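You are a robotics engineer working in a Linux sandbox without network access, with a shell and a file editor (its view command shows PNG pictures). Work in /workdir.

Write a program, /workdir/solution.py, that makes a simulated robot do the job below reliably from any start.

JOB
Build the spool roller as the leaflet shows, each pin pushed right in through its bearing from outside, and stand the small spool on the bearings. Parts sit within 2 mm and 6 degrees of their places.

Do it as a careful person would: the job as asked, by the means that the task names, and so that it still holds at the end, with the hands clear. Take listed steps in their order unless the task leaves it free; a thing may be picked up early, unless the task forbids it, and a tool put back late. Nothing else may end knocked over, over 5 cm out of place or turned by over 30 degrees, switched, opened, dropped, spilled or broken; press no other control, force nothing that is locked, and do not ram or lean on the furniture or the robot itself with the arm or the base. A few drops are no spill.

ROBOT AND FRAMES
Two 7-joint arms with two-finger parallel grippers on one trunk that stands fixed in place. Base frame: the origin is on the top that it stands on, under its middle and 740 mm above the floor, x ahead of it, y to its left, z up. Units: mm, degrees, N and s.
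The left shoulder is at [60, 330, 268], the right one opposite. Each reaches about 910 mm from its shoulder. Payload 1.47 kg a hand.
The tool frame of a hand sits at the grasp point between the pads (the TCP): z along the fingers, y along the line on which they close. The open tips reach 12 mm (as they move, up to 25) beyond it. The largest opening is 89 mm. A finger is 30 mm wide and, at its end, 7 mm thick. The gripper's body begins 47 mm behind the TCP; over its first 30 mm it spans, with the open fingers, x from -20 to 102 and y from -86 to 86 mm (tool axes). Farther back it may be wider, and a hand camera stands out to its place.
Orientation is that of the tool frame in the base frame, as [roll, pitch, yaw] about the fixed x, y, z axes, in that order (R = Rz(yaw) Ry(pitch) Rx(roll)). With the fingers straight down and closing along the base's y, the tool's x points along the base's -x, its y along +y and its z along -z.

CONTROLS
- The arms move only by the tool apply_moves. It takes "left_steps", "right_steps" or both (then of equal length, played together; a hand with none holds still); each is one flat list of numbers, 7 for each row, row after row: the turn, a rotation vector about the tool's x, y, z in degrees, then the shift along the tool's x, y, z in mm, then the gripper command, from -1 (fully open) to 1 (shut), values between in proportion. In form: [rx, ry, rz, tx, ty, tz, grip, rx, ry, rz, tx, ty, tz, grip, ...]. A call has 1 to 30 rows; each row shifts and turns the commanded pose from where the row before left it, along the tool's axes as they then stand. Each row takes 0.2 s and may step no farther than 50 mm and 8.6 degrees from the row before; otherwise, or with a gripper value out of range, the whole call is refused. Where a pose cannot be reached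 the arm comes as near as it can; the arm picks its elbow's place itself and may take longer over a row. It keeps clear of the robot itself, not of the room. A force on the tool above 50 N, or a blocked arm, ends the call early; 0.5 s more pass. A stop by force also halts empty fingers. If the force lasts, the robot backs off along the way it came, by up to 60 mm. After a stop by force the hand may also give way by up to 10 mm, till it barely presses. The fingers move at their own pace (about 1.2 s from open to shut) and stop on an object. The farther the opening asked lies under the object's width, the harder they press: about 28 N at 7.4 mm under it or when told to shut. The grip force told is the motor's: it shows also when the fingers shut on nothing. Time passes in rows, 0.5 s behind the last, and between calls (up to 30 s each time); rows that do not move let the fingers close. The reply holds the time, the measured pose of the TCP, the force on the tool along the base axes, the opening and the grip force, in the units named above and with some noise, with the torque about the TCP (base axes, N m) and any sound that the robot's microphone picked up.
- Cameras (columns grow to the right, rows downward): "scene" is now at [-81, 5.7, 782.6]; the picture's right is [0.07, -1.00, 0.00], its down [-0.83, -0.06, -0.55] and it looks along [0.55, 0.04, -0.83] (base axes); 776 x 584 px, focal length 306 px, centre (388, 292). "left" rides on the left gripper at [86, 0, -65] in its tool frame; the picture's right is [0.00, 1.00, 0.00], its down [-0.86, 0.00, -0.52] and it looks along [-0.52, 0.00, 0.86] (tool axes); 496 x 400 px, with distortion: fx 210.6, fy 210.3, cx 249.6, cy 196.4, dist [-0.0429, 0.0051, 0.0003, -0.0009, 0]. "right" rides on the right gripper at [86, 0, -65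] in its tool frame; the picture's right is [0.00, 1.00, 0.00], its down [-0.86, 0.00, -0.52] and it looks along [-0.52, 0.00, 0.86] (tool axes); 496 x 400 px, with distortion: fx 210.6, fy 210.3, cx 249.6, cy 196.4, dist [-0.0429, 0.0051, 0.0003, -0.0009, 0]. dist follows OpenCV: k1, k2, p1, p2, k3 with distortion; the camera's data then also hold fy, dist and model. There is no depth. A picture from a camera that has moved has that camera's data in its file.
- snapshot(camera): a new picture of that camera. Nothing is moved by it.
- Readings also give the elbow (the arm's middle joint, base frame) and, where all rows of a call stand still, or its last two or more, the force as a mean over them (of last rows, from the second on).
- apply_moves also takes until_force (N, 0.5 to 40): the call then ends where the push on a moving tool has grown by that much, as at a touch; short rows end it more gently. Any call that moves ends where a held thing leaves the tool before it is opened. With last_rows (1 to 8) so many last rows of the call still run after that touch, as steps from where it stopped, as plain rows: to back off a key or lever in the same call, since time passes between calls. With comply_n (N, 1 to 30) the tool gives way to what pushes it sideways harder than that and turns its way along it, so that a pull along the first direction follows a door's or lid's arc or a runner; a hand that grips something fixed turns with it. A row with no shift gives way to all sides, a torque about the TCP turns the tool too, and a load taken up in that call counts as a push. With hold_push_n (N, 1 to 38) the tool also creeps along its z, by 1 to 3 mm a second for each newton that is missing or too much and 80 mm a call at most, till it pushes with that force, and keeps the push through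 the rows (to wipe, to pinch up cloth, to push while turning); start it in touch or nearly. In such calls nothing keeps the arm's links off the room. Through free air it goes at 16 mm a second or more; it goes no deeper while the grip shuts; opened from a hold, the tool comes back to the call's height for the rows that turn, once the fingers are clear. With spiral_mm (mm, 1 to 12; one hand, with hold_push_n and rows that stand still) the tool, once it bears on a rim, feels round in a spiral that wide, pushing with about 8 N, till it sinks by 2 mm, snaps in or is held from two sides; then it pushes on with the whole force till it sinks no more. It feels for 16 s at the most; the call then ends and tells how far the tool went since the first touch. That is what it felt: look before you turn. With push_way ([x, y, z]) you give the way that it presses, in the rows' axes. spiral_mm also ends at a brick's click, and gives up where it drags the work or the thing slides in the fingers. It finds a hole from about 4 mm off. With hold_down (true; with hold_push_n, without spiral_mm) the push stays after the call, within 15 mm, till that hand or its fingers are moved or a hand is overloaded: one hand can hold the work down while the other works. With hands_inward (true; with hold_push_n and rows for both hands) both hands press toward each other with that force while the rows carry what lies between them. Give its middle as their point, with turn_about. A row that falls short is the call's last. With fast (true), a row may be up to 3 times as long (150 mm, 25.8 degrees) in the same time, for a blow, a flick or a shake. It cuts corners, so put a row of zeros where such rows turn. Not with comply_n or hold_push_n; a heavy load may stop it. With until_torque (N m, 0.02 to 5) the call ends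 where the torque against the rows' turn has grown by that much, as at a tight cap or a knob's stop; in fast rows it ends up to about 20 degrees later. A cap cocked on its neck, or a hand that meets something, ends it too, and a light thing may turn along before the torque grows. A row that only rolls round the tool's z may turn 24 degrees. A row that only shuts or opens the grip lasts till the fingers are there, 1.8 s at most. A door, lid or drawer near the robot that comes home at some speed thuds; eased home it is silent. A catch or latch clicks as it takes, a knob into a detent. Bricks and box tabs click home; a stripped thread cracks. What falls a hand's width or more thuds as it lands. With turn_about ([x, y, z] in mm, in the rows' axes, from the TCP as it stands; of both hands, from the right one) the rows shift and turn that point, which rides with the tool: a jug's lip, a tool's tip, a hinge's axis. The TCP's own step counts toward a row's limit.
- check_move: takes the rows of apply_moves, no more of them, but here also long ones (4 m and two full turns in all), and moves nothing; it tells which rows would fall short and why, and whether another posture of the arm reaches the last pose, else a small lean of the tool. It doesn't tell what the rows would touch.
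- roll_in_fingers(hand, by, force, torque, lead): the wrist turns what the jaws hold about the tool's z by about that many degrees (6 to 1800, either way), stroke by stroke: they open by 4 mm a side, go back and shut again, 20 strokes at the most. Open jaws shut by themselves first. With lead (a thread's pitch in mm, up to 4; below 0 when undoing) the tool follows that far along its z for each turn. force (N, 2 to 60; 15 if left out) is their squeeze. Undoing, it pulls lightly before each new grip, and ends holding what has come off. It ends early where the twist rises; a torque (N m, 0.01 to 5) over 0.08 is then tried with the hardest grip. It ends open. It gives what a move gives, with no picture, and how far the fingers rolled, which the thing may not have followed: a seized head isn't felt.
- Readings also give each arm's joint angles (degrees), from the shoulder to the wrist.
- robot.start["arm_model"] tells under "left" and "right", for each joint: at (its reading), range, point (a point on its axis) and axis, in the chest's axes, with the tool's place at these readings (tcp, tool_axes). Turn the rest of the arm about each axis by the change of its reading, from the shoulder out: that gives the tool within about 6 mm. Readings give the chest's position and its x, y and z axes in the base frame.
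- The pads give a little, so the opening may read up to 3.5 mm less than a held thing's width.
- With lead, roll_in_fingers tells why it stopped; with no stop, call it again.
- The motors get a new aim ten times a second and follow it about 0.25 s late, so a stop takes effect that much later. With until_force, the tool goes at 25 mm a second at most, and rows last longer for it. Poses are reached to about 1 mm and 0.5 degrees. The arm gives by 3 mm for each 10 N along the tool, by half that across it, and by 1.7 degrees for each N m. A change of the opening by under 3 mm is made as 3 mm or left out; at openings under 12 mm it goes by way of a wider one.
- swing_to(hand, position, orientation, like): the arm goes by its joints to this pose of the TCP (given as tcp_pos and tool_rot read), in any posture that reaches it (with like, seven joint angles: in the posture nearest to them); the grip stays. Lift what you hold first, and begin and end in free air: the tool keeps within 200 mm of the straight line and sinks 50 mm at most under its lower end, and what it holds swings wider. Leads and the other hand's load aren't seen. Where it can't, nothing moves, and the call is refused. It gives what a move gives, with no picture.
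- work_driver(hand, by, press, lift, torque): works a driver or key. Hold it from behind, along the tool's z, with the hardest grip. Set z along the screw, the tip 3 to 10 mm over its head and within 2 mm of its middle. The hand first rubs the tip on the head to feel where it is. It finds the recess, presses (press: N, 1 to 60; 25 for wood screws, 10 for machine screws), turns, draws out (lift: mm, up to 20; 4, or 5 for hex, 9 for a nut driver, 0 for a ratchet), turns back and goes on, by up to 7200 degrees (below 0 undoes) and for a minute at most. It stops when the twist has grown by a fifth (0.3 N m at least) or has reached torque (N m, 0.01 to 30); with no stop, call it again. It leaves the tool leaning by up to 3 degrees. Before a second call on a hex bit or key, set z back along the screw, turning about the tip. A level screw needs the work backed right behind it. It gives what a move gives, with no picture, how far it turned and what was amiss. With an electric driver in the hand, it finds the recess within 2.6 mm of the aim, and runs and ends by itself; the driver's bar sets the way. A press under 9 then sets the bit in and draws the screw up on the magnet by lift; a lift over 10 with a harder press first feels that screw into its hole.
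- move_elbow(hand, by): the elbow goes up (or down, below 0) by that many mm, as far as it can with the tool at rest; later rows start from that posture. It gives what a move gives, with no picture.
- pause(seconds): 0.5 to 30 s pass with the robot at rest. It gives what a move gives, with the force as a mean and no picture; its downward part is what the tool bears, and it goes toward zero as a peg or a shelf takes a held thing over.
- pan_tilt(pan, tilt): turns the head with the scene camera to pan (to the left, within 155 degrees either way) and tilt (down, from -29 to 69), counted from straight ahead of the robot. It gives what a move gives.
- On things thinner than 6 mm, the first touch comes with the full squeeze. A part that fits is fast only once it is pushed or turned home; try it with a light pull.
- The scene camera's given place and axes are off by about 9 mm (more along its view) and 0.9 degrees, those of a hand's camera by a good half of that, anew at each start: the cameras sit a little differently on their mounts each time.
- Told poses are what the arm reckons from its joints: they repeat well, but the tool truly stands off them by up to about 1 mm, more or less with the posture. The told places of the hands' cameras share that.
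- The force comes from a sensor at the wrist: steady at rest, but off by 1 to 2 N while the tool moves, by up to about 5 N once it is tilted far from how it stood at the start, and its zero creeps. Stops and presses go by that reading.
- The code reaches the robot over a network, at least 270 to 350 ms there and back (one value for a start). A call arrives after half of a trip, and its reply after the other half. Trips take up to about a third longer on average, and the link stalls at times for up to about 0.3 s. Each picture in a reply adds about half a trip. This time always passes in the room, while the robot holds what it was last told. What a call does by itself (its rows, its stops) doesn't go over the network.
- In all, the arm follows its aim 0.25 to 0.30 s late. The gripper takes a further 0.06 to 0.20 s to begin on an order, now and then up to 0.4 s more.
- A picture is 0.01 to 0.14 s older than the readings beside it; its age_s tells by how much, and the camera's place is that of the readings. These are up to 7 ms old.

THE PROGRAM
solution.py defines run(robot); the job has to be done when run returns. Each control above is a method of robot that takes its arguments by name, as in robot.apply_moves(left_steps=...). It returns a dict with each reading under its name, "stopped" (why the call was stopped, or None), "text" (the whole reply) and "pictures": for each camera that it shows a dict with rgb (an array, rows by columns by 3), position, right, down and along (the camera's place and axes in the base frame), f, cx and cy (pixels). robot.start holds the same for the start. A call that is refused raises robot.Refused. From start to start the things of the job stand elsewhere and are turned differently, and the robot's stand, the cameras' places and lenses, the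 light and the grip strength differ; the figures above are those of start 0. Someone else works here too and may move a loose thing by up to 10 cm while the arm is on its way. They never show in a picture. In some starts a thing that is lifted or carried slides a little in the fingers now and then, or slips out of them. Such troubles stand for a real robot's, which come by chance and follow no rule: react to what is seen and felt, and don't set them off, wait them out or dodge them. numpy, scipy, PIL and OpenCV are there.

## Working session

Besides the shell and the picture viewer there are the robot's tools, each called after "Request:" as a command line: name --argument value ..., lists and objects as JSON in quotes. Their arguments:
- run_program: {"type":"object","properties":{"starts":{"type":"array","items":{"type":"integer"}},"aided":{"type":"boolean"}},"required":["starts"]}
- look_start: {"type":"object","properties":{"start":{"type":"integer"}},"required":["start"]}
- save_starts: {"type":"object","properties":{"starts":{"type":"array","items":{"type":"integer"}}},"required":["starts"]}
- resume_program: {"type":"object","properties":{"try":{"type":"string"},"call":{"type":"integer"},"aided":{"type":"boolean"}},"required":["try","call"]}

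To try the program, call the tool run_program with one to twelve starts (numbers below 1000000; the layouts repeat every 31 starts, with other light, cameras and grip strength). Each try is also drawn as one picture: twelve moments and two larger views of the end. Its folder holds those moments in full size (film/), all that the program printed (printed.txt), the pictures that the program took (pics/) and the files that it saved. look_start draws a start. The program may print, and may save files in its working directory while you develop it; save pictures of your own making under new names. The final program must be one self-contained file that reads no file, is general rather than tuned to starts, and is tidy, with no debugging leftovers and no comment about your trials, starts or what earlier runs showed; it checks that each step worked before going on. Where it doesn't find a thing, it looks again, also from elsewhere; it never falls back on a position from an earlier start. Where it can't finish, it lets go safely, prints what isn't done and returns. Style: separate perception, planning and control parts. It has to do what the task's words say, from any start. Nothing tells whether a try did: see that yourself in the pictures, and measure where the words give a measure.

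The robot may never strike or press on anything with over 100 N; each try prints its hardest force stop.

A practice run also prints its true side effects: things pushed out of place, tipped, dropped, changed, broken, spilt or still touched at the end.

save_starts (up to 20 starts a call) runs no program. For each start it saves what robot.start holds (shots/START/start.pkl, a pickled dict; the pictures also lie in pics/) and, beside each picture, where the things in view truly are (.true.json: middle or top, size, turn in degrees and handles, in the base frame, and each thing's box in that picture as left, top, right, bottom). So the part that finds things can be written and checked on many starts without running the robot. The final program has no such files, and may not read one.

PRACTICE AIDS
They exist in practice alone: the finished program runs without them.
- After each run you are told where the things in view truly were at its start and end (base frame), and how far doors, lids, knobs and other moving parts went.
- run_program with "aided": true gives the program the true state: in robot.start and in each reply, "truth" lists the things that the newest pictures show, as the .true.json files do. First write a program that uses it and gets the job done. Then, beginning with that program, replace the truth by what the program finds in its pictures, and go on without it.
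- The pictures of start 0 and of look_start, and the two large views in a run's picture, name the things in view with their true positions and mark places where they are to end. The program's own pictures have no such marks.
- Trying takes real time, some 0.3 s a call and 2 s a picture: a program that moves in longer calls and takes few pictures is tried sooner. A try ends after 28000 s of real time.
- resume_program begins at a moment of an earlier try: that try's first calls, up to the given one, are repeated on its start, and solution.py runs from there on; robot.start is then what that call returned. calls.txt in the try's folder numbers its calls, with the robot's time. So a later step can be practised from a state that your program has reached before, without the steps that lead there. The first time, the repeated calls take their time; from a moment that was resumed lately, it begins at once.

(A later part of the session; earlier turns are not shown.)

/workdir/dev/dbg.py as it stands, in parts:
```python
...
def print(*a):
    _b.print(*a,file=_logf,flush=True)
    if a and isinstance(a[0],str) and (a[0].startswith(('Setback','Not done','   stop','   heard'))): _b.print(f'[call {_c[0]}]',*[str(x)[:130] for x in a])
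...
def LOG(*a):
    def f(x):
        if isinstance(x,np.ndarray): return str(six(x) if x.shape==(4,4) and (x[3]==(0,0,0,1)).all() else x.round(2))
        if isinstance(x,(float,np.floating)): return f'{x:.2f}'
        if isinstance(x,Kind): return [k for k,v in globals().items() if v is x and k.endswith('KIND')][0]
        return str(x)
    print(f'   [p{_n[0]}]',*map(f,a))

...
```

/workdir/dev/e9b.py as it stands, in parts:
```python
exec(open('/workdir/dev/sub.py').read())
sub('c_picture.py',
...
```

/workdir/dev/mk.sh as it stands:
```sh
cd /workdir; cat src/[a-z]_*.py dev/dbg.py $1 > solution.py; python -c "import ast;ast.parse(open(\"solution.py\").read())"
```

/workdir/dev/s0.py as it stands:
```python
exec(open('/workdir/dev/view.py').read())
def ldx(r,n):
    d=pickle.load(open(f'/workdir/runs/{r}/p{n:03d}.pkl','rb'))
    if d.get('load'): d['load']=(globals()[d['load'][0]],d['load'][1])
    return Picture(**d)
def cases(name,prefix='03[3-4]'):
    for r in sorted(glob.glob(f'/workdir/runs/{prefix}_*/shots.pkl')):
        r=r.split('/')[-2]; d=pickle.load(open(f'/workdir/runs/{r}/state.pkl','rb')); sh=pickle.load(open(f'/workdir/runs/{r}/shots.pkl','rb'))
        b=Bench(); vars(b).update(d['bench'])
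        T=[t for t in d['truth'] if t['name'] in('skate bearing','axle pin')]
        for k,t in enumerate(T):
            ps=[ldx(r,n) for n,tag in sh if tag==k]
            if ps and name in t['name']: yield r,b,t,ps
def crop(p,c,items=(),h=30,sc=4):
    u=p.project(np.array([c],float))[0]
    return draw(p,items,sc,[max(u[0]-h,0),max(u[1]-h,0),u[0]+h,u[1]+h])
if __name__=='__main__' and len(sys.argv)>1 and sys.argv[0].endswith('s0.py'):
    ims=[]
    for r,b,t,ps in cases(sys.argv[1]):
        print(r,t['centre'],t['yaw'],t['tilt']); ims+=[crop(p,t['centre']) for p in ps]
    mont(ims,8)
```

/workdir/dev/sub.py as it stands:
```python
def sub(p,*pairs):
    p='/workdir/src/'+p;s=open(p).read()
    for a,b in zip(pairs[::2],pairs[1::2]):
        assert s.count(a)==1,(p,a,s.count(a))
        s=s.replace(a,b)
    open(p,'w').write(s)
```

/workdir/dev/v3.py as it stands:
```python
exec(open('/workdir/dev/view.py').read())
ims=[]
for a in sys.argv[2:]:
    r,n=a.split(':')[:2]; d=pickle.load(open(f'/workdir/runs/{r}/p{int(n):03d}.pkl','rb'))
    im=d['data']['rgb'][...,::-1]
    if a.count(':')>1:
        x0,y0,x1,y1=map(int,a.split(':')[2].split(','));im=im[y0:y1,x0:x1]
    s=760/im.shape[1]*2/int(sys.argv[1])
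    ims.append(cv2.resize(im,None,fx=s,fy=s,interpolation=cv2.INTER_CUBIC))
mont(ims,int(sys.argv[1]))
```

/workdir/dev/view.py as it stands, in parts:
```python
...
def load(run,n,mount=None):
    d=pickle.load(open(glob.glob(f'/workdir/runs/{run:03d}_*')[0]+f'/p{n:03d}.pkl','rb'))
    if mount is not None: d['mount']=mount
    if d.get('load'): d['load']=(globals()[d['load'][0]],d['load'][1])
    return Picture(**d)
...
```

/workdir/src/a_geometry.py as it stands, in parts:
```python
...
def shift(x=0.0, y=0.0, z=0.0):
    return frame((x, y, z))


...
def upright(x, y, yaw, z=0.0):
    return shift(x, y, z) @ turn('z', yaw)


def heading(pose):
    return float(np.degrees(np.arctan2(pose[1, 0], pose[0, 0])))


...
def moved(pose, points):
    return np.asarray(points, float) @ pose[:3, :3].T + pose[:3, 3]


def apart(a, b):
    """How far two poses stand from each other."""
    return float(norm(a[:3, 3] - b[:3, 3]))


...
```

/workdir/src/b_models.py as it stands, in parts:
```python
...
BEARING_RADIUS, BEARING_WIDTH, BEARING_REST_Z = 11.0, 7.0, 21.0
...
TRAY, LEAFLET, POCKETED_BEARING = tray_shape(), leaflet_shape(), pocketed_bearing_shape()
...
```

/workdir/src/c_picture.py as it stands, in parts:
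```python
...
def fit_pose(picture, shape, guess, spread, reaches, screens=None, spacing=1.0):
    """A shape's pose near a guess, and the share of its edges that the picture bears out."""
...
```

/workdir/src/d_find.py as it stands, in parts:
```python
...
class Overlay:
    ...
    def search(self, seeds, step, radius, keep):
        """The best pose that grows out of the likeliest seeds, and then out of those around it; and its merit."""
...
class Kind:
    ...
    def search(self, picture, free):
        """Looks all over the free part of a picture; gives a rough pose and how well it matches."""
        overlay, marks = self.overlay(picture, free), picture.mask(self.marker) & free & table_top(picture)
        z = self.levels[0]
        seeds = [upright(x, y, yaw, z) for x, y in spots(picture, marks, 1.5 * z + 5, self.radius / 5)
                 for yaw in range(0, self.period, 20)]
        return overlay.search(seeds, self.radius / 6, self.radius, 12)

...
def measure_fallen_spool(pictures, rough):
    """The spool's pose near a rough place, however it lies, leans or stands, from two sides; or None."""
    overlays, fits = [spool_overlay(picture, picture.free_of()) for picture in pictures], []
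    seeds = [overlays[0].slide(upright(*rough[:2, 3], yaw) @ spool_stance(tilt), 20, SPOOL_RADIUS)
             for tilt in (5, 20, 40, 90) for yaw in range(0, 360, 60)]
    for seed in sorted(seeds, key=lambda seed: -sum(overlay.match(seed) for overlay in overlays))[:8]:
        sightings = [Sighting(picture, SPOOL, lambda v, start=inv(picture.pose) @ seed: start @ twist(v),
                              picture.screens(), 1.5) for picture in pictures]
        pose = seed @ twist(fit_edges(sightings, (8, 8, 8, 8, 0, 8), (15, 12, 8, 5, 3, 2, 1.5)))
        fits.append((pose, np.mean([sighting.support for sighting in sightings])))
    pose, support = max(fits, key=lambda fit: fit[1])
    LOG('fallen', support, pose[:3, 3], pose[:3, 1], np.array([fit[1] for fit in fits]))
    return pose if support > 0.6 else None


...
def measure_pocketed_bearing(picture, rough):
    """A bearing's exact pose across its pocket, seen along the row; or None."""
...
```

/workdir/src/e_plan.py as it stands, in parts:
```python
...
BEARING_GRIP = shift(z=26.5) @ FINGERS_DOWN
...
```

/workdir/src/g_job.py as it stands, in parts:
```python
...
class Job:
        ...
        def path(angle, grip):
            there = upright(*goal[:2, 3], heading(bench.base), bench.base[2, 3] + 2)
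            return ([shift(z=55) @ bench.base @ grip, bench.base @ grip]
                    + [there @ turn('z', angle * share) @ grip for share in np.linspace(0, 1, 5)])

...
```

Request:
run_program --starts '[200,194,196,201]' --aided true

```text
start 200: the program ran to its end; ended at 703 s after 387 calls; force stops 1, the hardest at 50 N; side effects: none; picture: runs/054_start200/film.png
truly, at the start (base frame, mm): roller base middle [475.0, 36.0, 22.0], turned 49.0 degrees; skate bearing middle [142.0, -144.0, 21.0], turned 44.0 degrees; axle pin middle [207.0, -212.0, 11.0], turned 44.0 degrees; skate bearing middle [182.0, -105.0, 21.0], turned 44.0 degrees; axle pin middle [248.0, -174.0, 11.0], turned 44.0 degrees; skate bearing middle [222.0, -66.0, 21.0], turned 44.0 degrees; axle pin middle [281.0, -128.0, 11.0], turned 44.0 degrees; skate bearing middle [263.0, -28.0, 21.0], turned 44.0 degrees; axle pin middle [322.0, -89.0, 11.0], turned 44.0 degrees; small spool middle [631.0, 261.0, 76.0], turned 70.0 degrees; leaflet middle [219.0, 239.0, 133.0], turned 54.0 degrees; small spool tray middle [631.0, 261.0, 8.0], turned 70.0 degrees; roller parts tray middle [237.0, -122.0, 9.0], turned 44.0 degrees
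truly, at the end (base frame, mm): roller base middle [475.0, 40.0, 22.0], turned 1.0 degrees; skate bearing middle [515.0, 61.0, 26.0], turned -179.0 degrees; axle pin middle [434.0, 68.0, 26.0], turned 1.0 degrees; skate bearing middle [516.0, 20.0, 26.0], turned -179.0 degrees; axle pin middle [436.0, 10.0, 26.0], turned -179.0 degrees; skate bearing middle [435.0, 60.0, 25.0], turned 1.0 degrees; axle pin middle [516.0, 12.0, 26.0], turned 1.0 degrees; skate bearing middle [436.0, 17.0, 26.0], turned 1.0 degrees; axle pin middle [515.0, 69.0, 26.0], turned -179.0 degrees; small spool middle [475.0, 39.0, 96.0], turned 2.0 degrees; small spool tray middle [627.0, 263.0, 8.0], turned 69.0 degrees; leaflet middle [219.0, 239.0, 133.0], turned 54.0 degrees
[call 202]    stop 202 stopped in row 3 (right hand): the force on the tool passed its limit at 50 N (the readings are from after the stop); the commande

start 194: the program ran to its end; ended at 1008 s after 537 calls; force stops 0; side effects: none; picture: runs/054_start194/film.png
truly, at the start (base frame, mm): roller base middle [472.0, 69.0, 22.0], turned 111.0 degrees; skate bearing middle [391.0, -278.0, 21.0], turned 85.0 degrees; axle pin middle [486.0, -286.0, 11.0], turned 85.0 degrees; skate bearing middle [396.0, -222.0, 21.0], turned 85.0 degrees; axle pin middle [490.0, -230.0, 11.0], turned 85.0 degrees; skate bearing middle [400.0, -166.0, 21.0], turned 85.0 degrees; axle pin middle [485.0, -173.0, 11.0], turned 85.0 degrees; skate bearing middle [405.0, -110.0, 21.0], turned 85.0 degrees; axle pin middle [490.0, -117.0, 11.0], turned 85.0 degrees; small spool middle [503.0, 298.0, 76.0], turned 61.0 degrees; small spool tray middle [503.0, 298.0, 8.0], turned 61.0 degrees; roller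 parts tray middle [448.0, -198.0, 9.0], turned 85.0 degrees; leaflet middle [196.0, 25.0, 133.0], turned 91.0 degrees
truly, at the end (base frame, mm): roller base middle [484.0, 50.0, 22.0], turned -39.0 degrees; skate bearing middle [440.0, 59.0, 26.0], turned -39.0 degrees; axle pin middle [435.0, 53.0, 26.0], turned 141.0 degrees; skate bearing middle [466.0, 91.0, 26.0], turned -39.0 degrees; axle pin middle [497.0, 2.0, 26.0], turned 141.0 degrees; skate bearing middle [502.0, 8.0, 26.0], turned 140.0 degrees; axle pin middle [533.0, 46.0, 26.0], turned 141.0 degrees; skate bearing middle [528.0, 41.0, 26.0], turned 141.0 degrees; axle pin middle [470.0, 97.0, 26.0], turned 141.0 degrees; small spool middle [483.0, 49.0, 96.0], turned -39.0 degrees; small spool tray middle [503.0, 299.0, 8.0], turned 61.0 degrees; roller parts tray middle [448.0, -198.0, 9.0], turned 85.0 degrees
[call 153]    stop 153 stopped (right hand): the held thing left the tool; the commanded pose is now the measured one
[call 153]    heard 153 heard: thud
[call 153] Setback: the right arm did not swing through: stopped (right hand): the held thing left the tool; the commanded pose is now the me

start 196: the program ran to its end; ended at 776 s after 432 calls; force stops 0; side effects: none; picture: runs/054_start196/film.png
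truly, at the start (base frame, mm): roller base middle [454.0, 76.0, 22.0], turned 75.0 degrees; skate bearing middle [156.0, -134.0, 21.0], turned 50.0 degrees; axle pin middle [228.0, -196.0, 11.0], turned 50.0 degrees; skate bearing middle [192.0, -92.0, 21.0], turned 50.0 degrees; axle pin middle [265.0, -153.0, 11.0], turned 50.0 degrees; skate bearing middle [229.0, -49.0, 21.0], turned 50.0 degrees; axle pin middle [293.0, -104.0, 11.0], turned 50.0 degrees; skate bearing middle [265.0, -6.0, 21.0], turned 50.0 degrees; axle pin middle [330.0, -62.0, 11.0], turned 50.0 degrees; small spool middle [607.0, 245.0, 76.0], turned 31.0 degrees; leaflet middle [254.0, 271.0, 133.0], turned 48.0 degrees; roller parts tray middle [249.0, -103.0, 9.0], turned 50.0 degrees; small spool tray middle [607.0, 245.0, 8.0], turned 31.0 degrees
truly, at the end (base frame, mm): roller base middle [457.0, 20.0, 22.0], turned 16.0 degrees; skate bearing middle [490.0, 51.0, 26.0], turned -164.0 degrees; axle pin middle [410.0, 37.0, 26.0], turned 16.0 degrees; skate bearing middle [501.0, 11.0, 26.0], turned -164.0 degrees; axle pin middle [426.0, -18.0, 26.0], turned -164.0 degrees; skate bearing middle [412.0, 30.0, 26.0], turned 16.0 degrees; axle pin middle [503.0, 4.0, 26.0], turned 16.0 degrees; skate bearing middle [424.0, -10.0, 25.0], turned 16.0 degrees; axle pin middle [488.0, 58.0, 26.0], turned -164.0 degrees; small spool middle [457.0, 20.0, 96.0], turned 16.0 degrees; small spool tray middle [607.0, 245.0, 8.0], turned 31.0 degrees; leaflet middle [254.0, 271.0, 133.0], turned 48.0 degrees
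[call 321] Setback: the pin is not where it was.

start 201: the program ran to its end; ended at 714 s after 396 calls; force stops 0; side effects: none; picture: runs/054_start201/film.png
truly, at the start (base frame, mm): roller base middle [479.0, 38.0, 22.0], turned 82.0 degrees; skate bearing middle [398.0, -299.0, 21.0], turned 94.0 degrees; axle pin middle [493.0, -293.0, 11.0], turned 94.0 degrees; skate bearing middle [395.0, -243.0, 21.0], turned 94.0 degrees; axle pin middle [489.0, -237.0, 11.0], turned 94.0 degrees; skate bearing middle [391.0, -187.0, 21.0], turned 94.0 degrees; axle pin middle [476.0, -182.0, 11.0], turned 94.0 degrees; skate bearing middle [388.0, -131.0, 21.0], turned 94.0 degrees; axle pin middle [473.0, -126.0, 11.0], turned 94.0 degrees; small spool middle [447.0, 357.0, 76.0], turned 86.0 degrees; leaflet middle [191.0, 28.0, 133.0], turned 90.0 degrees; roller parts tray middle [443.0, -212.0, 9.0], turned 94.0 degrees; small spool tray middle [447.0, 357.0, 8.0], turned 86.0 degrees
truly, at the end (base frame, mm): roller base middle [480.0, 44.0, 22.0], turned 2.0 degrees; axle pin middle [441.0, 14.0, 26.0], turned -178.0 degrees; skate bearing middle [521.0, 24.0, 26.0], turned -178.0 degrees; axle pin middle [521.0, 16.0, 26.0], turned -178.0 degrees; skate bearing middle [441.0, 22.0, 26.0], turned 2.0 degrees; small spool middle [480.0, 44.0, 96.0], turned 1.0 degrees; small spool tray middle [446.0, 356.0, 8.0], turned 86.0 degrees; roller parts tray middle [436.0, -213.0, 9.0], turned 93.0 degrees
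```

```bash
cd /workdir; ls runs | tail -5; for s in 200 194 196 201; do echo "== $s"; grep -h "Setback\|Not done" runs/054_start$s/printed.txt | cut -c1-200; done; grep "pin in fork\|standout\|in_fork" runs/054_start201/log.txt | tail -8; sed -n 400,412p src/d_find.py
```

```text
053_start200
054_start194
054_start196
054_start200
054_start201
== 200
== 194
[call 153] Setback: the right arm did not swing through: stopped (right hand): the held thing left the tool; the commanded pose is now the me
== 196
[call 321] Setback: the pin is not where it was.
== 201
   [p45] standout (-1, 1) 1.59 0.25
   [p45] standout (1, 1) 0.37 0.31
   [p45] standout (1, -1) 1.71 0.72
   [p45] standout (-1, -1) 1.60 0.22
   [p50] standout (-1, 1) 1.70 0.25
   [p50] standout (1, 1) 1.67 0.16
   [p50] standout (1, -1) 1.69 0.49
   [p50] standout (-1, -1) 1.63 0.41
                     picture.screens() + [(BASE, base)], 0.7) for standout in {rough, 0, 2, 4, 6}]
    LOG('standout', fork, *max((support + overlay.match(pose), float(-(inv(seat) @ pose)[0, 3])) for pose, support in fits))
    return max((support + overlay.match(pose), float(-(inv(seat) @ pose)[0, 3])) for pose, support in fits)


# ======================================================================================
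# Perception: what is known of the bench
# ======================================================================================

class Bench:
    """What is known of the things on the table; a pose is None until the thing has been seen."""

    KINDS = {'leaflet': LEAFLET_KIND, 'base': BASE_KIND, 'spool': SPOOL_KIND, 'tray': TRAY_KIND}
```

View /workdir/runs/054_start201/film.png

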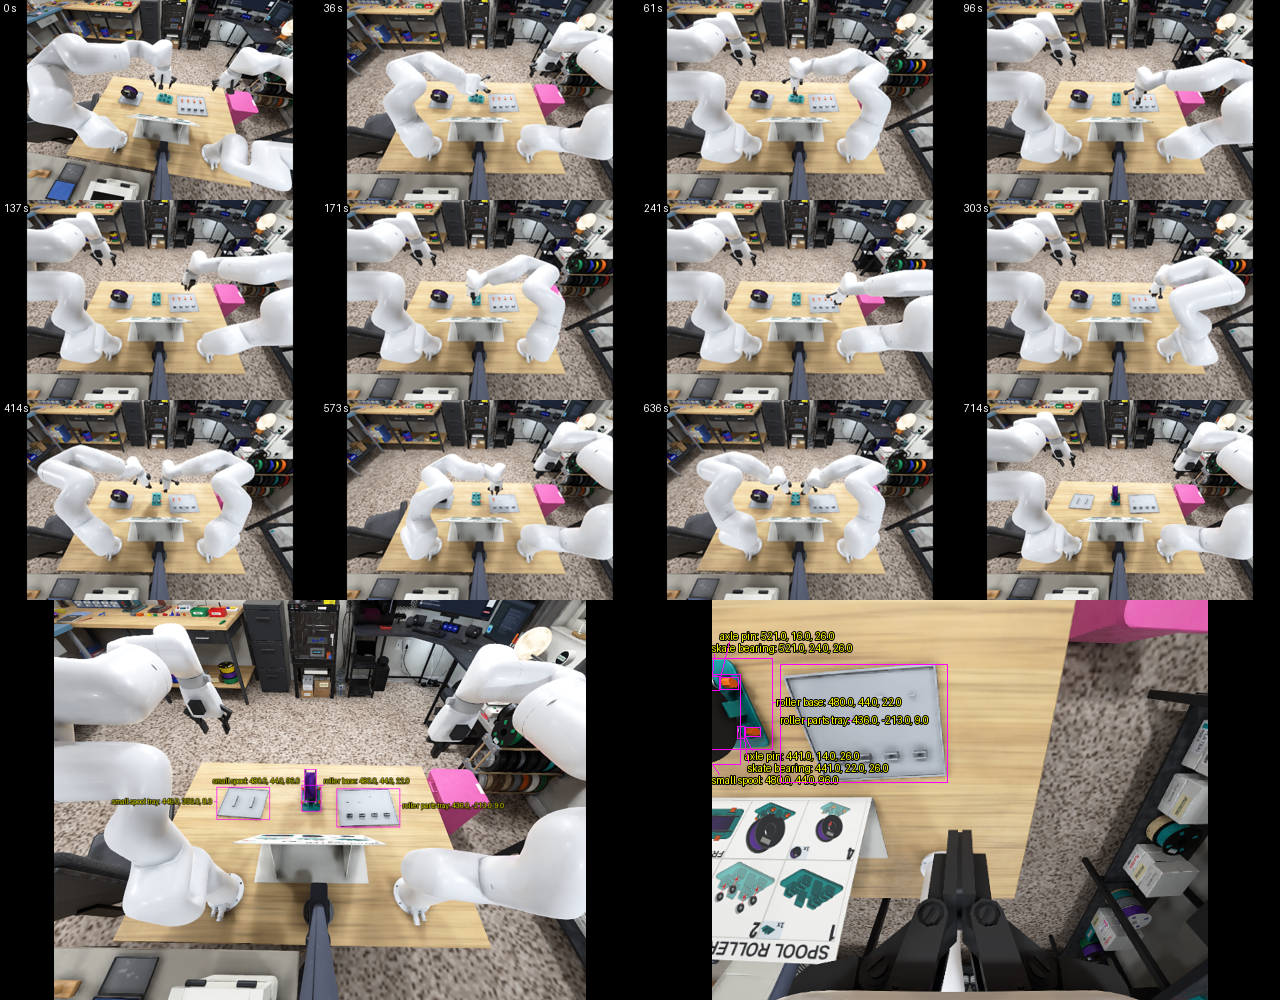

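```bash
cd /workdir; cat dev/dbg.py | head -70; ls runs/054_start201 | head -80 | tr '\n' ' '; ls runs/054_start201/pics | head -20 | tr '\n' ' '
```

```text
import pickle as _pk,sys,linecache
np.set_printoptions(precision=2,suppress=True,linewidth=170)
_n=[0]
import builtins as _b
_logf=open('log.txt','w')
def print(*a):
    _b.print(*a,file=_logf,flush=True)
    if a and isinstance(a[0],str) and (a[0].startswith(('Setback','Not done','   stop','   heard'))): _b.print(f'[call {_c[0]}]',*[str(x)[:130] for x in a])
def _wrap_look():
    old=Picture.__init__
    def init(self,data,tool=None,opening=None,mount=None,load=None):
        old(self,data,tool,opening,mount,load)
        _n[0]+=1; self.n=_n[0]
        if mount is CAMERA_MOUNT and sys._getframe(1).f_lineno and 'camera_mount' in linecache.getline(sys._getframe(1).f_code.co_filename,sys._getframe(1).f_lineno): _n[0]-=1; return
        if SAVE: _pk.dump(dict(data=data,tool=tool,opening=opening,mount=mount,load=None if load is None else ([k for k in ('PIN','SPOOL','BEARING') if globals()[k] is load[0]][0],load[1])),open(f'p{_n[0]:03d}.pkl','wb'))
    Picture.__init__=init
SAVE=True
_wrap_look()
def six(T): return np.r_[T[:3,3],rotation_vector(T)].round(2)
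_TR=[None]
def truths(reply):
    T={}
    for t in reply.get('truth',[]): T.setdefault(t['name'],[]).append(t)
    return T

def LOG(*a):
    def f(x):
        if isinstance(x,np.ndarray): return str(six(x) if x.shape==(4,4) and (x[3]==(0,0,0,1)).all() else x.round(2))
        if isinstance(x,(float,np.floating)): return f'{x:.2f}'
        if isinstance(x,Kind): return [k for k,v in globals().items() if v is x and k.endswith('KIND')][0]
        return str(x)
    print(f'   [p{_n[0]}]',*map(f,a))

def _trace():
    for name in ('inspect','move_base','fetch_bearing','fit_bearing','fetch_pin','fit_pin','press_again','fetch_spool','stand_spool','survey','recover','fetch_stray','put_down','find_stray'):
        def make(name,old):
            def f(self,*a,**k):
                print('==',name,[x for x in a if isinstance(x,(tuple,list))],'t',self.link.reply['time_s'],'call',_c[0]);return old(self,*a,**k)
            return f
        if hasattr(Job,name): setattr(Job,name,make(name,getattr(Job,name)))
    oc,os_=Link.call,Link.snapshot
    def call(self,*a,**k):
        try: r=oc(self,*a,**k)
        except Refusal as e: print('   refused',str(e)[:260]); raise
        _c[0]+=1
        if r and 'on the row' not in r: print('   stop',_c[0],r)
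        for l in self.reply['text'].split('\n'):
            if 'sound' in l.lower() or 'heard' in l: print('   heard',_c[0],l[:150])
        return r
    def snap(self,c):
        self.call('pause',seconds=0.5); full=self.robot.snapshot(camera=c); _c[0]+=1
        if 'truth' in full: _pk.dump(full['truth'],open(f't{_n[0]+1:03d}.pkl','wb')); _TR[0]=full['truth']
        return full['pictures'][c]
    Link.call,Link.snapshot=call,snap
_c=[0]
_trace()

def _truth_log():
    old=SmallPart.measure
    def measure(self,pictures,place,bench):
        r=old(self,pictures,place,bench)
        T=[t for t in (_TR[0] or []) if self.name in t['name'] and norm(np.array(t['centre'][:2])-place[:2])<30]
        print('      measured',None if r is None else r.round(1),'truth',[(t['centre'],t['yaw'],t['tilt']) for t in T])
        return r
    SmallPart.measure=measure
_truth_log()
_run=run
def run(robot):
    if 'scene' not in robot.start.get('pictures',{}):
        robot.start['pictures']=robot.snapshot(camera='scene')['pictures']; _c[0]+=1
calls.txt film film.png log.txt p001.pkl p002.pkl p003.pkl p004.pkl p005.pkl p006.pkl p007.pkl p008.pkl p009.pkl p010.pkl p011.pkl p012.pkl p013.pkl p014.pkl p015.pkl p016.pkl p017.pkl p018.pkl p019.pkl p020.pkl p021.pkl p022.pkl p023.pkl p024.pkl p025.pkl p026.pkl p027.pkl p028.pkl p029.pkl p030.pkl p031.pkl p032.pkl p033.pkl p034.pkl p035.pkl p036.pkl p037.pkl p038.pkl p039.pkl p040.pkl p041.pkl p042.pkl p043.pkl p044.pkl p045.pkl p046.pkl p047.pkl p048.pkl p049.pkl p050.pkl p051.pkl p052.pkl p053.pkl p054.pkl pics printed.txt solution.py t002.pkl t003.pkl t004.pkl t005.pkl t006.pkl t007.pkl t008.pkl t009.pkl t010.pkl t011.pkl t012.pkl t013.pkl t014.pkl t015.pkl t016.pkl t017.pkl t018.pkl t019.pkl t020.pkl 000_left.json 000_left.png 000_right.json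 000_right.png 000_scene.json 000_scene.png 007_scene.json 007_scene.png 011_left.json 011_left.png 015_left.json 015_left.png 019_left.json 019_left.png 025_right.json 025_right.png 028_right.json 028_right.png 032_right.json 032_right.png 
```

```bash
cd /workdir; cat > dev/mv.py <<'EOF'
import sys,glob,pickle,numpy as np,re
for r in sys.argv[1:]:
    last={}
    L=open(r+'/log.txt').read().split('\n')
    for f in sorted(glob.glob(r+'/t[0-9]*.pkl')):
        n=int(f[-7:-4])
        for t in pickle.load(open(f,'rb')):
            if t['name'] in('roller parts tray','small spool tray','leaflet'):
                c=np.array(t['centre'][:2])
                if t['name'] in last and np.linalg.norm(c-last[t['name']][1])>1.5: print(r.split('/')[-1],t['name'],'p',last[t['name']][0],'->',n,(c-last[t['name']][1]).round(1))
                last[t['name']]=(n,c)
EOF
python dev/mv.py runs/054_* runs/051_* runs/050_*; grep -n "^==\|grasp" runs/054_start201/log.txt | cut -c1-170
```

```text
054_start200 small spool tray p 50 -> 51 [-4.  2.]
054_start201 roller parts tray p 22 -> 23 [-7. -1.]
051_start14 small spool tray p 78 -> 79 [-2.  0.]
051_start16 small spool tray p 76 -> 77 [-1. -2.]
051_start2 small spool tray p 81 -> 83 [ 2. -1.]
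051_start22 small spool tray p 80 -> 81 [-2.  0.]
051_start25 small spool tray p 83 -> 84 [ 1. -2.]
050_start13 leaflet p 4 -> 7 [ 7. 12.]
050_start13 small spool tray p 10 -> 11 [-1.  2.]
050_start20 small spool tray p 11 -> 12 [-2.  2.]
050_start26 small spool tray p 9 -> 10 [-2. -2.]
050_start3 small spool tray p 9 -> 10 [-2.  0.]
050_start3 leaflet p 9 -> 11 [-14.  -3.]
050_start6 leaflet p 11 -> 12 [-11.   3.]
050_start7 small spool tray p 10 -> 11 [ -7. 174.]
050_start7 leaflet p 10 -> 11 [-3.  1.]
2:== survey [] t 0.0 call 0
32:== inspect [] t 51.5 call 21
41:== move_base [[-82.01181525097618]] t 56.9 call 24
45:   [p9] grasp [-0.28  0.   -0.21 -0.04 -0.11  0.06] 62.00 [-0.4 -0.7  0.7]
46:== inspect [] t 82.6 call 39
54:== fit_bearing [(-1, -1)] t 87.4 call 43
55:== fetch_bearing [] t 87.4 call 43
70:   [p12] grasp [-0.56  0.1   0.   -0.3  -0.    0.02] 6.90 [0.1 0.1 0.2]
76:== inspect [] t 129.6 call 69
85:== fit_bearing [(-1, 1)] t 132.8 call 72
86:== fetch_bearing [] t 132.8 call 72
101:   [p17] grasp [-0.16  0.01 -0.3   0.   -0.1   0.  ] 6.90 [0.4 0.1 0.1]
107:== inspect [] t 177.2 call 98
117:== fit_bearing [(1, -1)] t 180.5 call 101
118:== fetch_bearing [] t 180.5 call 101
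133:   [p22] grasp [ 0.65  1.37 -0.8   0.2  -0.   -0.06] 6.90 [1.5 0.4 1.6]
139:== inspect [] t 223.6 call 127
150:== fit_bearing [(1, 1)] t 230.3 call 130
151:== fetch_bearing [] t 230.3 call 130
166:   [p27] grasp [-0.38  0.06  0.4  -0.3  -0.3  -0.07] 7.30 [-0.2  0.4  0.3]
172:== inspect [] t 272.1 call 156
184:== fetch_pin [['left', 'right']] t 278.7 call 159
199:   [p32] grasp [ 0.33  0.04  0.5  -0.3   0.1   0.22] 14.90 [0.  0.5 0.1]
200:== fit_pin [(-1, -1)] t 302.7 call 172
224:== inspect [] t 366.6 call 209
238:== fetch_pin [['left', 'right']] t 374.6 call 213
253:   [p37] grasp [ 0.11 -0.09  0.5   0.   -0.1   0.07] 14.90 [-0.3  0.4  0.1]
254:== fit_pin [(1, -1)] t 399.3 call 225
274:== inspect [] t 458.8 call 257
288:== fetch_pin [['left']] t 466.8 call 261
305:   [p42] grasp [ 0.39  0.52 -0.5  -0.   -0.    0.2 ] 14.90 [0.2 0.3 0.4]
306:== fit_pin [(-1, 1)] t 492.1 call 274
329:== inspect [] t 550.7 call 309
343:== fetch_pin [['left']] t 559.0 call 313
360:   [p47] grasp [ 0.38 -0.3   0.3  -0.1  -0.4  -0.05] 14.90 [0.2 0.  0.5]
361:== fit_pin [(1, 1)] t 582.9 call 326
384:== inspect [] t 641.3 call 361
398:== stand_spool [] t 649.2 call 365
399:== fetch_spool [] t 649.2 call 365
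408:   [p52] grasp [-0.24  0.11 -1.39 -0.05  0.12 -0.06] 45.90 [-1.3 -0.3  0.6]
423:== recover [] t 703.9 call 391
426:== recover [] t 710.9 call 393
```

```bash
cd /workdir; sed -n 117,140p runs/054_start201/log.txt | grep -v "pocket\|racked" | cut -c1-200; sed -n 106,122p runs/054_start201/calls.txt | cut -c1-160; python - <<'EOF'
import pickle
for n in (21,22,23,24):
    for t in pickle.load(open(f'runs/054_start201/t{n:03d}.pkl','rb')):
        if t['name'] in ('roller parts tray','skate bearing'): print(n,t['name'],t['centre'],t['yaw'],t.get('tilt'))
EOF
python dev/v3.py 3 054_start201:21 054_start201:22 054_start201:23
```

```text
== fit_bearing [(1, -1)] t 180.5 call 101
== fetch_bearing [] t 180.5 call 101
   [p20] go 30.00 0
   [p20] route right [ 451.34 -211.71  200.    179.92    5.5     0.  ] [ 16.86  -9.7   -0.01 132.26   0.    57.44  13.34] [0 0] room 30.00
   [p21] TRAY_KIND 0.97 0.97 [ 440.84 -212.16    0.5     0.41    0.51   93.44]
   [p21] go 30.00 0
   [p21] route right [ 392.61 -243.12   97.5   123.4   131.05    0.  ] [ 14.68 -11.08  -0.01 152.93   0.    38.14 -78.79] [ 0 40] room 30.00
   [p22] bearing 0.67 [-0.65  5.26  0.    0.    0.   -0.83]
   [p22] grasp [ 0.65  1.37 -0.8   0.2  -0.   -0.06] 6.90 [1.5 0.4 1.6]
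   [p22] go 30.00 0
   [p22] route right [ 518.08   15.75  103.17    0.43 -179.9     0.02] [  37.08   27.64   -0.04  101.      0.09   51.45 -143.29] [40 40] room 30.00
   [p23] BASE_KIND 0.86 0.95 [481.02  36.41  -0.34   0.09  -0.37   0.32]
   [p24] BASE_KIND 0.88 0.95 [481.22  36.25   0.03  -0.04  -0.42   0.32]
   [p24] bearing in 0.00 [ 0.05 -0.45  5.66 -0.34 -0.22 -0.12]
== inspect [] t 223.6 call 127
   [p24] go 30.00 0
106 192.6 s apply_moves
107 194.0 s apply_moves
108 195.9 s apply_moves
109 197.2 s pause
110 197.6 s snapshot
111 199.7 s apply_moves
112 201.3 s apply_moves
113 203.2 s apply_moves
114 205.2 s apply_moves
115 207.4 s swing_to
116 208.7 s apply_moves
117 210.0 s pause
118 210.3 s snapshot
119 212.7 s apply_moves
120 214.0 s pause
121 214.3 s snapshot
122 216.2 s apply_moves
21 skate bearing [398.0, -299.0, 21.0] 94.0 90
21 skate bearing [394.0, -243.0, 21.0] 94.0 90
21 skate bearing [440.0, 58.0, 25.0] 0.0 90
21 skate bearing [440.0, 16.0, 25.0] 0.0 90
21 roller parts tray [443.0, -212.0, 9.0] 94.0 0
22 skate bearing [398.0, -299.0, 21.0] 94.0 90
22 skate bearing [394.0, -243.0, 21.0] 94.0 90
22 skate bearing [440.0, 58.0, 25.0] 0.0 90
22 skate bearing [440.0, 16.0, 25.0] 0.0 90
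22 roller parts tray [443.0, -212.0, 9.0] 94.0 0
23 skate bearing [390.0, -300.0, 21.0] 93.0 90
23 skate bearing [519.0, 16.0, 76.0] -180.0 90
23 skate bearing [440.0, 58.0, 25.0] 0.0 90
23 skate bearing [440.0, 16.0, 25.0] 0.0 90
23 roller parts tray [436.0, -213.0, 9.0] 93.0 0
24 skate bearing [390.0, -300.0, 21.0] 93.0 90
24 skate bearing [520.0, 16.0, 54.0] -180.0 90
24 skate bearing [440.0, 58.0, 25.0] 0.0 90
24 skate bearing [440.0, 16.0, 25.0] 0.0 90
24 roller parts tray [436.0, -213.0, 9.0] 93.0 0
```

View /workdir/pics/m.png

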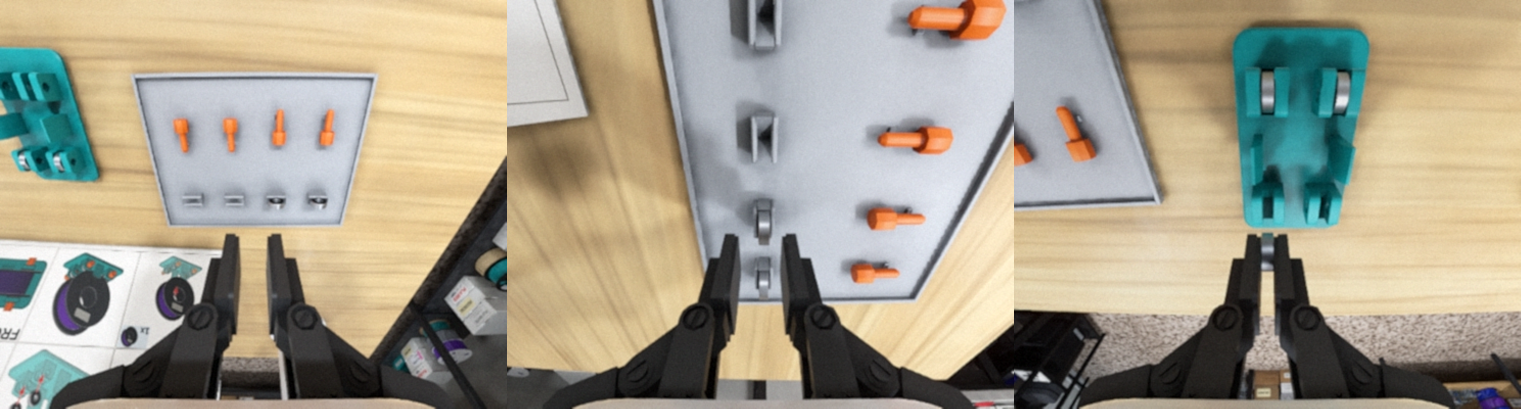

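```bash
cd /workdir; grep -n "POCKETED_BEARING" -A4 src/b_models.py; grep -h "\] bearing 0" runs/04[3-9]*/log.txt runs/05*/log.txt | sed 's/[][]/ /g' | awk '{print $3,$5}' | python -c "
import sys,numpy as np
a=np.array([l.split() for l in sys.stdin],float); print(len(a)); print(np.histogram(a[:,1],np.arange(-7,7.1,0.5))[0]); print(np.histogram(a[:,0],np.arange(0.4,1.01,0.05))[0]); print(a[abs(a[:,1])>2])"; sed -n 135,198p src/c_picture.py
```

```text
110:TRAY, LEAFLET, POCKETED_BEARING = tray_shape(), leaflet_shape(), pocketed_bearing_shape()
111-FORK_BLOCK = Shape().box((-53, 53), (-FORK_FACE_Y, FORK_FACE_Y), (PLATE_TOP, CHEEK_TOP))
112-
113-
114-def spool_stance(tilt):
121
[ 0  0  0  1  0  0  0  0  1  3  2 10 17 31 16 22 10  4  2  0  0  0  1  0
  1  0  0  0]
[ 0  0  1  1 13 14 24 35 27  5  1  0]
[[ 0.6   4.23]
 [ 0.63  2.17]
 [ 0.64 -5.31]
 [ 0.88 -2.32]
 [ 0.81 -2.62]
 [ 0.83 -2.38]
 [ 0.84 -2.22]
 [ 0.66  2.32]
 [ 0.67  5.26]]
    """A shape in a picture; place gives its pose in the camera's frame from the fitted values."""

    def __init__(self, picture, shape, place, screens=(), spacing=1.0, outline_only=False):
        self.picture, self.shape, self.place = picture, shape, place
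        self.screens, self.spacing, self.outline_only = screens, spacing, outline_only
        self.expected, self.support = 0, 0.0

    def match(self, values, reach):
        """Pairs the shape's visible edge points with edges of the picture."""
        picture, pose = self.picture, self.place(values)
        points, ways = self.shape.edge_points(inv(pose)[:3, 3], self.spacing, self.outline_only)
        pixels = picture.pixels(moved(pose, points))
        normals = unit(picture.pixels(moved(pose, points + 0.1 * ways)) - pixels)[:, ::-1] * (1, -1)
        seen = picture.holds(pixels)
        for screen, screen_pose in self.screens:
            camera = inv(screen_pose) @ picture.pose
            seen &= ~screen.hides(camera[:3, 3], moved(camera @ pose, points))
        self.points, self.normals, self.expected = points[seen], normals[seen], int(seen.sum())
        self.targets, self.weights = pixels[seen], np.zeros(self.expected)
        if self.expected:
            offsets, strength = picture.find_edges(self.targets, self.normals, reach)
            self.targets = self.targets + offsets[:, None] * self.normals
            self.weights = np.minimum(strength / 20, 1) * (strength > 4)

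    def misfit(self, values):
        pixels = self.picture.pixels(moved(self.place(values), self.points))
        return ((pixels - self.targets) * self.normals).sum(1)


def fit_edges(sightings, spread, reaches):
    """The values, around zero with the given spread, that lay the shapes on the pictures' edges."""
    spread = np.array(spread, float)
    free, values = np.flatnonzero(spread), np.zeros(len(spread))
    prior = 0.5 / spread[free] ** 2

    def misfit(at):
        return np.concatenate([sighting.misfit(at) for sighting in sightings])

    for reach in reaches:
        for sighting in sightings:
            sighting.match(values, reach)
        weights, error = np.concatenate([s.weights for s in sightings]), misfit(values)
        slopes = np.stack([misfit(values + 0.01 * np.eye(len(values))[k]) - error for k in free], 1) / 0.01
        step = np.zeros(len(free))
        for _ in range(10):
            trust = weights / (1 + ((error + slopes @ step) / max(0.35, reach / 4)) ** 2) ** 1.5
            step = -np.linalg.solve(slopes.T @ (slopes * trust[:, None]) + np.diag(prior),
                                    slopes.T @ (trust * error) + prior * values[free])
        values[free] += step
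    for sighting in sightings:
        on_edge = (abs(sighting.misfit(values)) < 0.8) & (sighting.weights > 0)
        sighting.support = on_edge.sum() / max(sighting.expected, 1)
    return values


def fit_pose(picture, shape, guess, spread, reaches, screens=None, spacing=1.0):
    """A shape's pose near a guess, and the share of its edges that the picture bears out."""
    start = inv(picture.pose) @ guess
    sighting = Sighting(picture, shape, lambda v: start @ twist(v),
                        picture.screens() if screens is None else screens, spacing)
    pose = guess @ twist(fit_edges([sighting], spread, reaches))
    return pose, (sighting.support if sighting.expected >= 25 else 0.0)
```

```bash
cd /workdir; grep -n "def pocketed_bearing_shape" -A14 src/b_models.py; cat > dev/pb.py <<'EOF'
exec(open('/workdir/dev/s0.py').read())
import re,os
R=[]
for f in sorted(glob.glob('/workdir/runs/04[1-9]*/log.txt')+glob.glob('/workdir/runs/05*/log.txt')):
    r=f.split('/')[-2]
    for l in open(f):
        m=re.search(r'\[p(\d+)\] bearing (0\.\d+) \[',l)
        if m and os.path.exists(f'/workdir/runs/{r}/p{int(m[1]):03d}.pkl'):
            n=int(m[1]); p=ldx(r,n)
            T=shift(z=-22)@p.tool@inv(BEARING_GRIP); rough=upright(*T[:2,3],heading(T),BEARING_REST_Z)
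            ty=np.nan
            if os.path.exists(f'/workdir/runs/{r}/t{n:03d}.pkl'):
                c=[moved(inv(rough),t['centre']) for t in pickle.load(open(f'/workdir/runs/{r}/t{n:03d}.pkl','rb')) if t['name']=='skate bearing']
                if c: ty=min(c,key=norm)[1]
            fits=[fit_pose(p, POCKETED_BEARING, rough @ shift(y=y), (1, 2, 0, 0, 0, 1), (3, 2, 1.5), spacing=0.7) for y in np.arange(-4.5, 5, 1.5)]
            R.append((r,n,ty,np.array([((inv(rough)@P)[1,3],s) for P,s in fits])))
pickle.dump(R,open('/workdir/dev/pb.pkl','wb'))
print(len(R))
for k in (0,0.02,0.04,0.06):
    e=np.array([F[np.argmax(F[:,1]-k*abs(F[:,0])),0]-ty for r,n,ty,F in R]); print(k,np.nanstd(e).round(2),(abs(e)>2).sum(),np.nanmax(abs(e)))
for r,n,ty,F in R:
    b=F[F[:,1].argmax()]
    if abs(b[0]-ty)>2 or abs(b[0])>3 or b[1]<0.62: print(r,n,round(ty,1),[tuple(x) for x in F.round(2).tolist()])
EOF
python dev/pb.py
```

```text
47:def pocketed_bearing_shape():
48-    shape = bearing_shape()
49-    for side in (-1, 1):
50-        shape.box((-13, 13), (side * 4, side * 7), (TRAY_FLOOR - BEARING_REST_Z, -3.3), 'b')
51-        shape.box((side * 11.5, side * 14.5), (-4, 4), (TRAY_FLOOR - BEARING_REST_Z, -3.3), 'b')
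52-    return shape
53-
54-
55-def pin_shape():
56-    shaft = circle(0, 0, SHAFT_WIDTH / 2, 24)
57-    shape = Shape().prism(circle(0, 0, 8.0, 8, 22.5), 0, 0.2 - HEAD_LENGTH, 0)
58-    shape.prism(shaft, 0, -0.5, SHAFT_LENGTH - 2.35, 'bs')
59-    return shape.loft(ring(shaft, 0, SHAFT_LENGTH - 2.35), ring(circle(0, 0, 2, 24), 0, SHAFT_LENGTH), 'bs')
60-
61-
165
0 0.97 2 6.647062118838448
0.02 0.76 1 6.647062118838448
0.04 0.46 0 1.6983543945729878
0.06 0.46 0 1.6983543945729878
041_start38 11 nan [(-4.31, 0.47), (-3.7, 0.45), (-2.03, 0.36), (-1.94, 0.41), (2.62, 0.28), (3.83, 0.52), (4.73, 0.54)]
041_start43 12 nan [(-3.33, 0.31), (-1.55, 0.46), (-1.48, 0.47), (0.07, 0.54), (0.09, 0.51), (3.49, 0.27), (3.49, 0.25)]
041_start43 17 nan [(-3.84, 0.37), (-1.89, 0.46), (-1.88, 0.44), (-0.02, 0.46), (-0.05, 0.49), (3.26, 0.2), (6.72, 0.59)]
043_start0 12 5.5 [(-4.97, 0.4), (-3.18, 0.44), (-1.49, 0.42), (-1.55, 0.42), (2.68, 0.47), (2.69, 0.46), (4.22, 0.59)]
044_start12 20 2.0 [(-5.45, 0.48), (-5.23, 0.52), (-1.42, 0.26), (1.96, 0.53), (1.88, 0.61), (3.29, 0.48), (3.32, 0.43)]
044_start12 24 0.1 [(-4.85, 0.09), (-0.89, 0.51), (-0.85, 0.53), (-0.85, 0.53), (1.94, 0.43), (1.94, 0.42), (4.07, 0.34)]
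044_start6 12 1.4 [(-6.05, 0.43), (-2.3, 0.42), (-0.66, 0.38), (0.65, 0.52), (1.04, 0.57), (1.08, 0.6), (4.6, 0.21)]
044_start6 16 1.3 [(-5.96, 0.41), (-2.26, 0.35), (-0.32, 0.39), (0.64, 0.55), (1.27, 0.55), (1.27, 0.55), (4.65, 0.28)]
044_start6 37 1.2 [(-5.85, 0.4), (-2.11, 0.44), (-0.64, 0.38), (0.75, 0.6), (1.42, 0.57), (1.44, 0.57), (4.79, 0.25)]
051_start14 16 0.8 [(-3.4, 0.53), (-3.4, 0.53), (-1.03, 0.52), (0.19, 0.6), (0.25, 0.57), (3.31, 0.3), (3.63, 0.31)]
051_start14 24 0.1 [(-3.39, 0.15), (-3.38, 0.15), (-0.12, 0.57), (-0.03, 0.54), (1.33, 0.43), (3.33, 0.36), (3.33, 0.35)]
051_start4 15 -0.2 [(-3.42, 0.54), (-3.43, 0.54), (-1.26, 0.5), (-0.45, 0.61), (1.55, 0.29), (1.93, 0.29), (6.5, 0.53)]
053_start200 15 0.1 [(-5.47, 0.48), (-3.84, 0.44), (-1.14, 0.34), (1.84, 0.6), (1.4, 0.53), (2.29, 0.52), (4.62, 0.48)]
054_start196 11 -0.5 [(-4.33, 0.24), (-1.05, 0.61), (-1.03, 0.61), (0.63, 0.48), (0.62, 0.47), (2.43, 0.38), (6.11, 0.65)]
054_start201 22 -1.8 [(-2.39, 0.6), (-2.39, 0.6), (-2.01, 0.62), (-0.68, 0.48), (1.18, 0.34), (4.84, 0.67), (4.84, 0.68)]
```

```bash
cd /workdir; python - <<'EOF'
exec(open('/workdir/dev/sub.py').read())
sub('d_find.py','''    pose, support = max(fits, key=lambda fit: fit[1])
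    LOG('bearing', support, inv(rough) @ pose)
    return rough @ shift(y=(inv(rough) @ pose)[1, 3]) if support > 0.5 else None
''','''    pose, support = max(fits, key=lambda fit: fit[1] - 0.04 * apart(fit[0], rough))
    LOG('bearing', support, inv(rough) @ pose)
    return rough @ shift(y=(inv(rough) @ pose)[1, 3]) if support > 0.45 else None
''')
EOF
grep -n "def apart" -A4 src/a_geometry.py
sh dev/mk.sh; cat >> dev/pb.py <<'EOF'
E=[]
for r,n,ty,F in R:
    p=ldx(r,n); T=shift(z=-22)@p.tool@inv(BEARING_GRIP); rough=upright(*T[:2,3],heading(T),BEARING_REST_Z)
    P=measure_pocketed_bearing(p,rough); E.append(99 if P is None else (inv(rough)@P)[1,3]-ty)
E=np.array(E); print('new',(E==99).sum(),np.nanstd(E[E!=99]),np.nanmax(abs(E[E!=99])))
EOF
python dev/pb.py | tail -1
```

```text
62:def apart(a, b):
63-    """How far two poses stand from each other."""
64-    return float(norm(a[:3, 3] - b[:3, 3]))
65-
66-
new 0 0.45739695909304656 1.6983543945730162
```

```bash
cd /workdir; grep -n -B3 "pin is not where" runs/054_start196/log.txt | cut -c1-160; n=$(grep -B1 "pin is not where" runs/054_start196/log.txt | grep -o "\[p[0-9]*" | tr -d '[p'); python - <<EOF
import pickle
for n in ($n-1,$n):
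    print(n,[(t['centre'],t['yaw']) for t in pickle.load(open(f'runs/054_start196/t{n:03d}.pkl','rb')) if t['name']=='axle pin'])
EOF
sed -i 's/^SEED=.*/SEED=5/' dev/inj.py; sh dev/mk.sh dev/inj.py
```

```text
352-   [p45] go 30.00 0
353-   [p45] route left [345.67 -75.11  95.9  168.49 -63.34  -0.  ] [ 54.8   15.16   0.02 121.21  -0.    43.63  13.6 ] [ 0 40] room 30.00
354-   [p46] racked pin 0.00 0.35 [-2.65  0.81  0.    0.    0.   -7.34]
355:Setback: the pin is not where it was.
45 [([412.0, 35.0, 26.0], 15.0), ([427.0, -19.0, 26.0], -165.0), ([504.0, 1.0, 26.0], 15.0), ([330.0, -62.0, 11.0], 50.0)]
46 [([412.0, 35.0, 26.0], 15.0), ([427.0, -19.0, 26.0], -165.0), ([504.0, 1.0, 26.0], 15.0), ([280.0, -74.0, 11.0], 62.0)]
```

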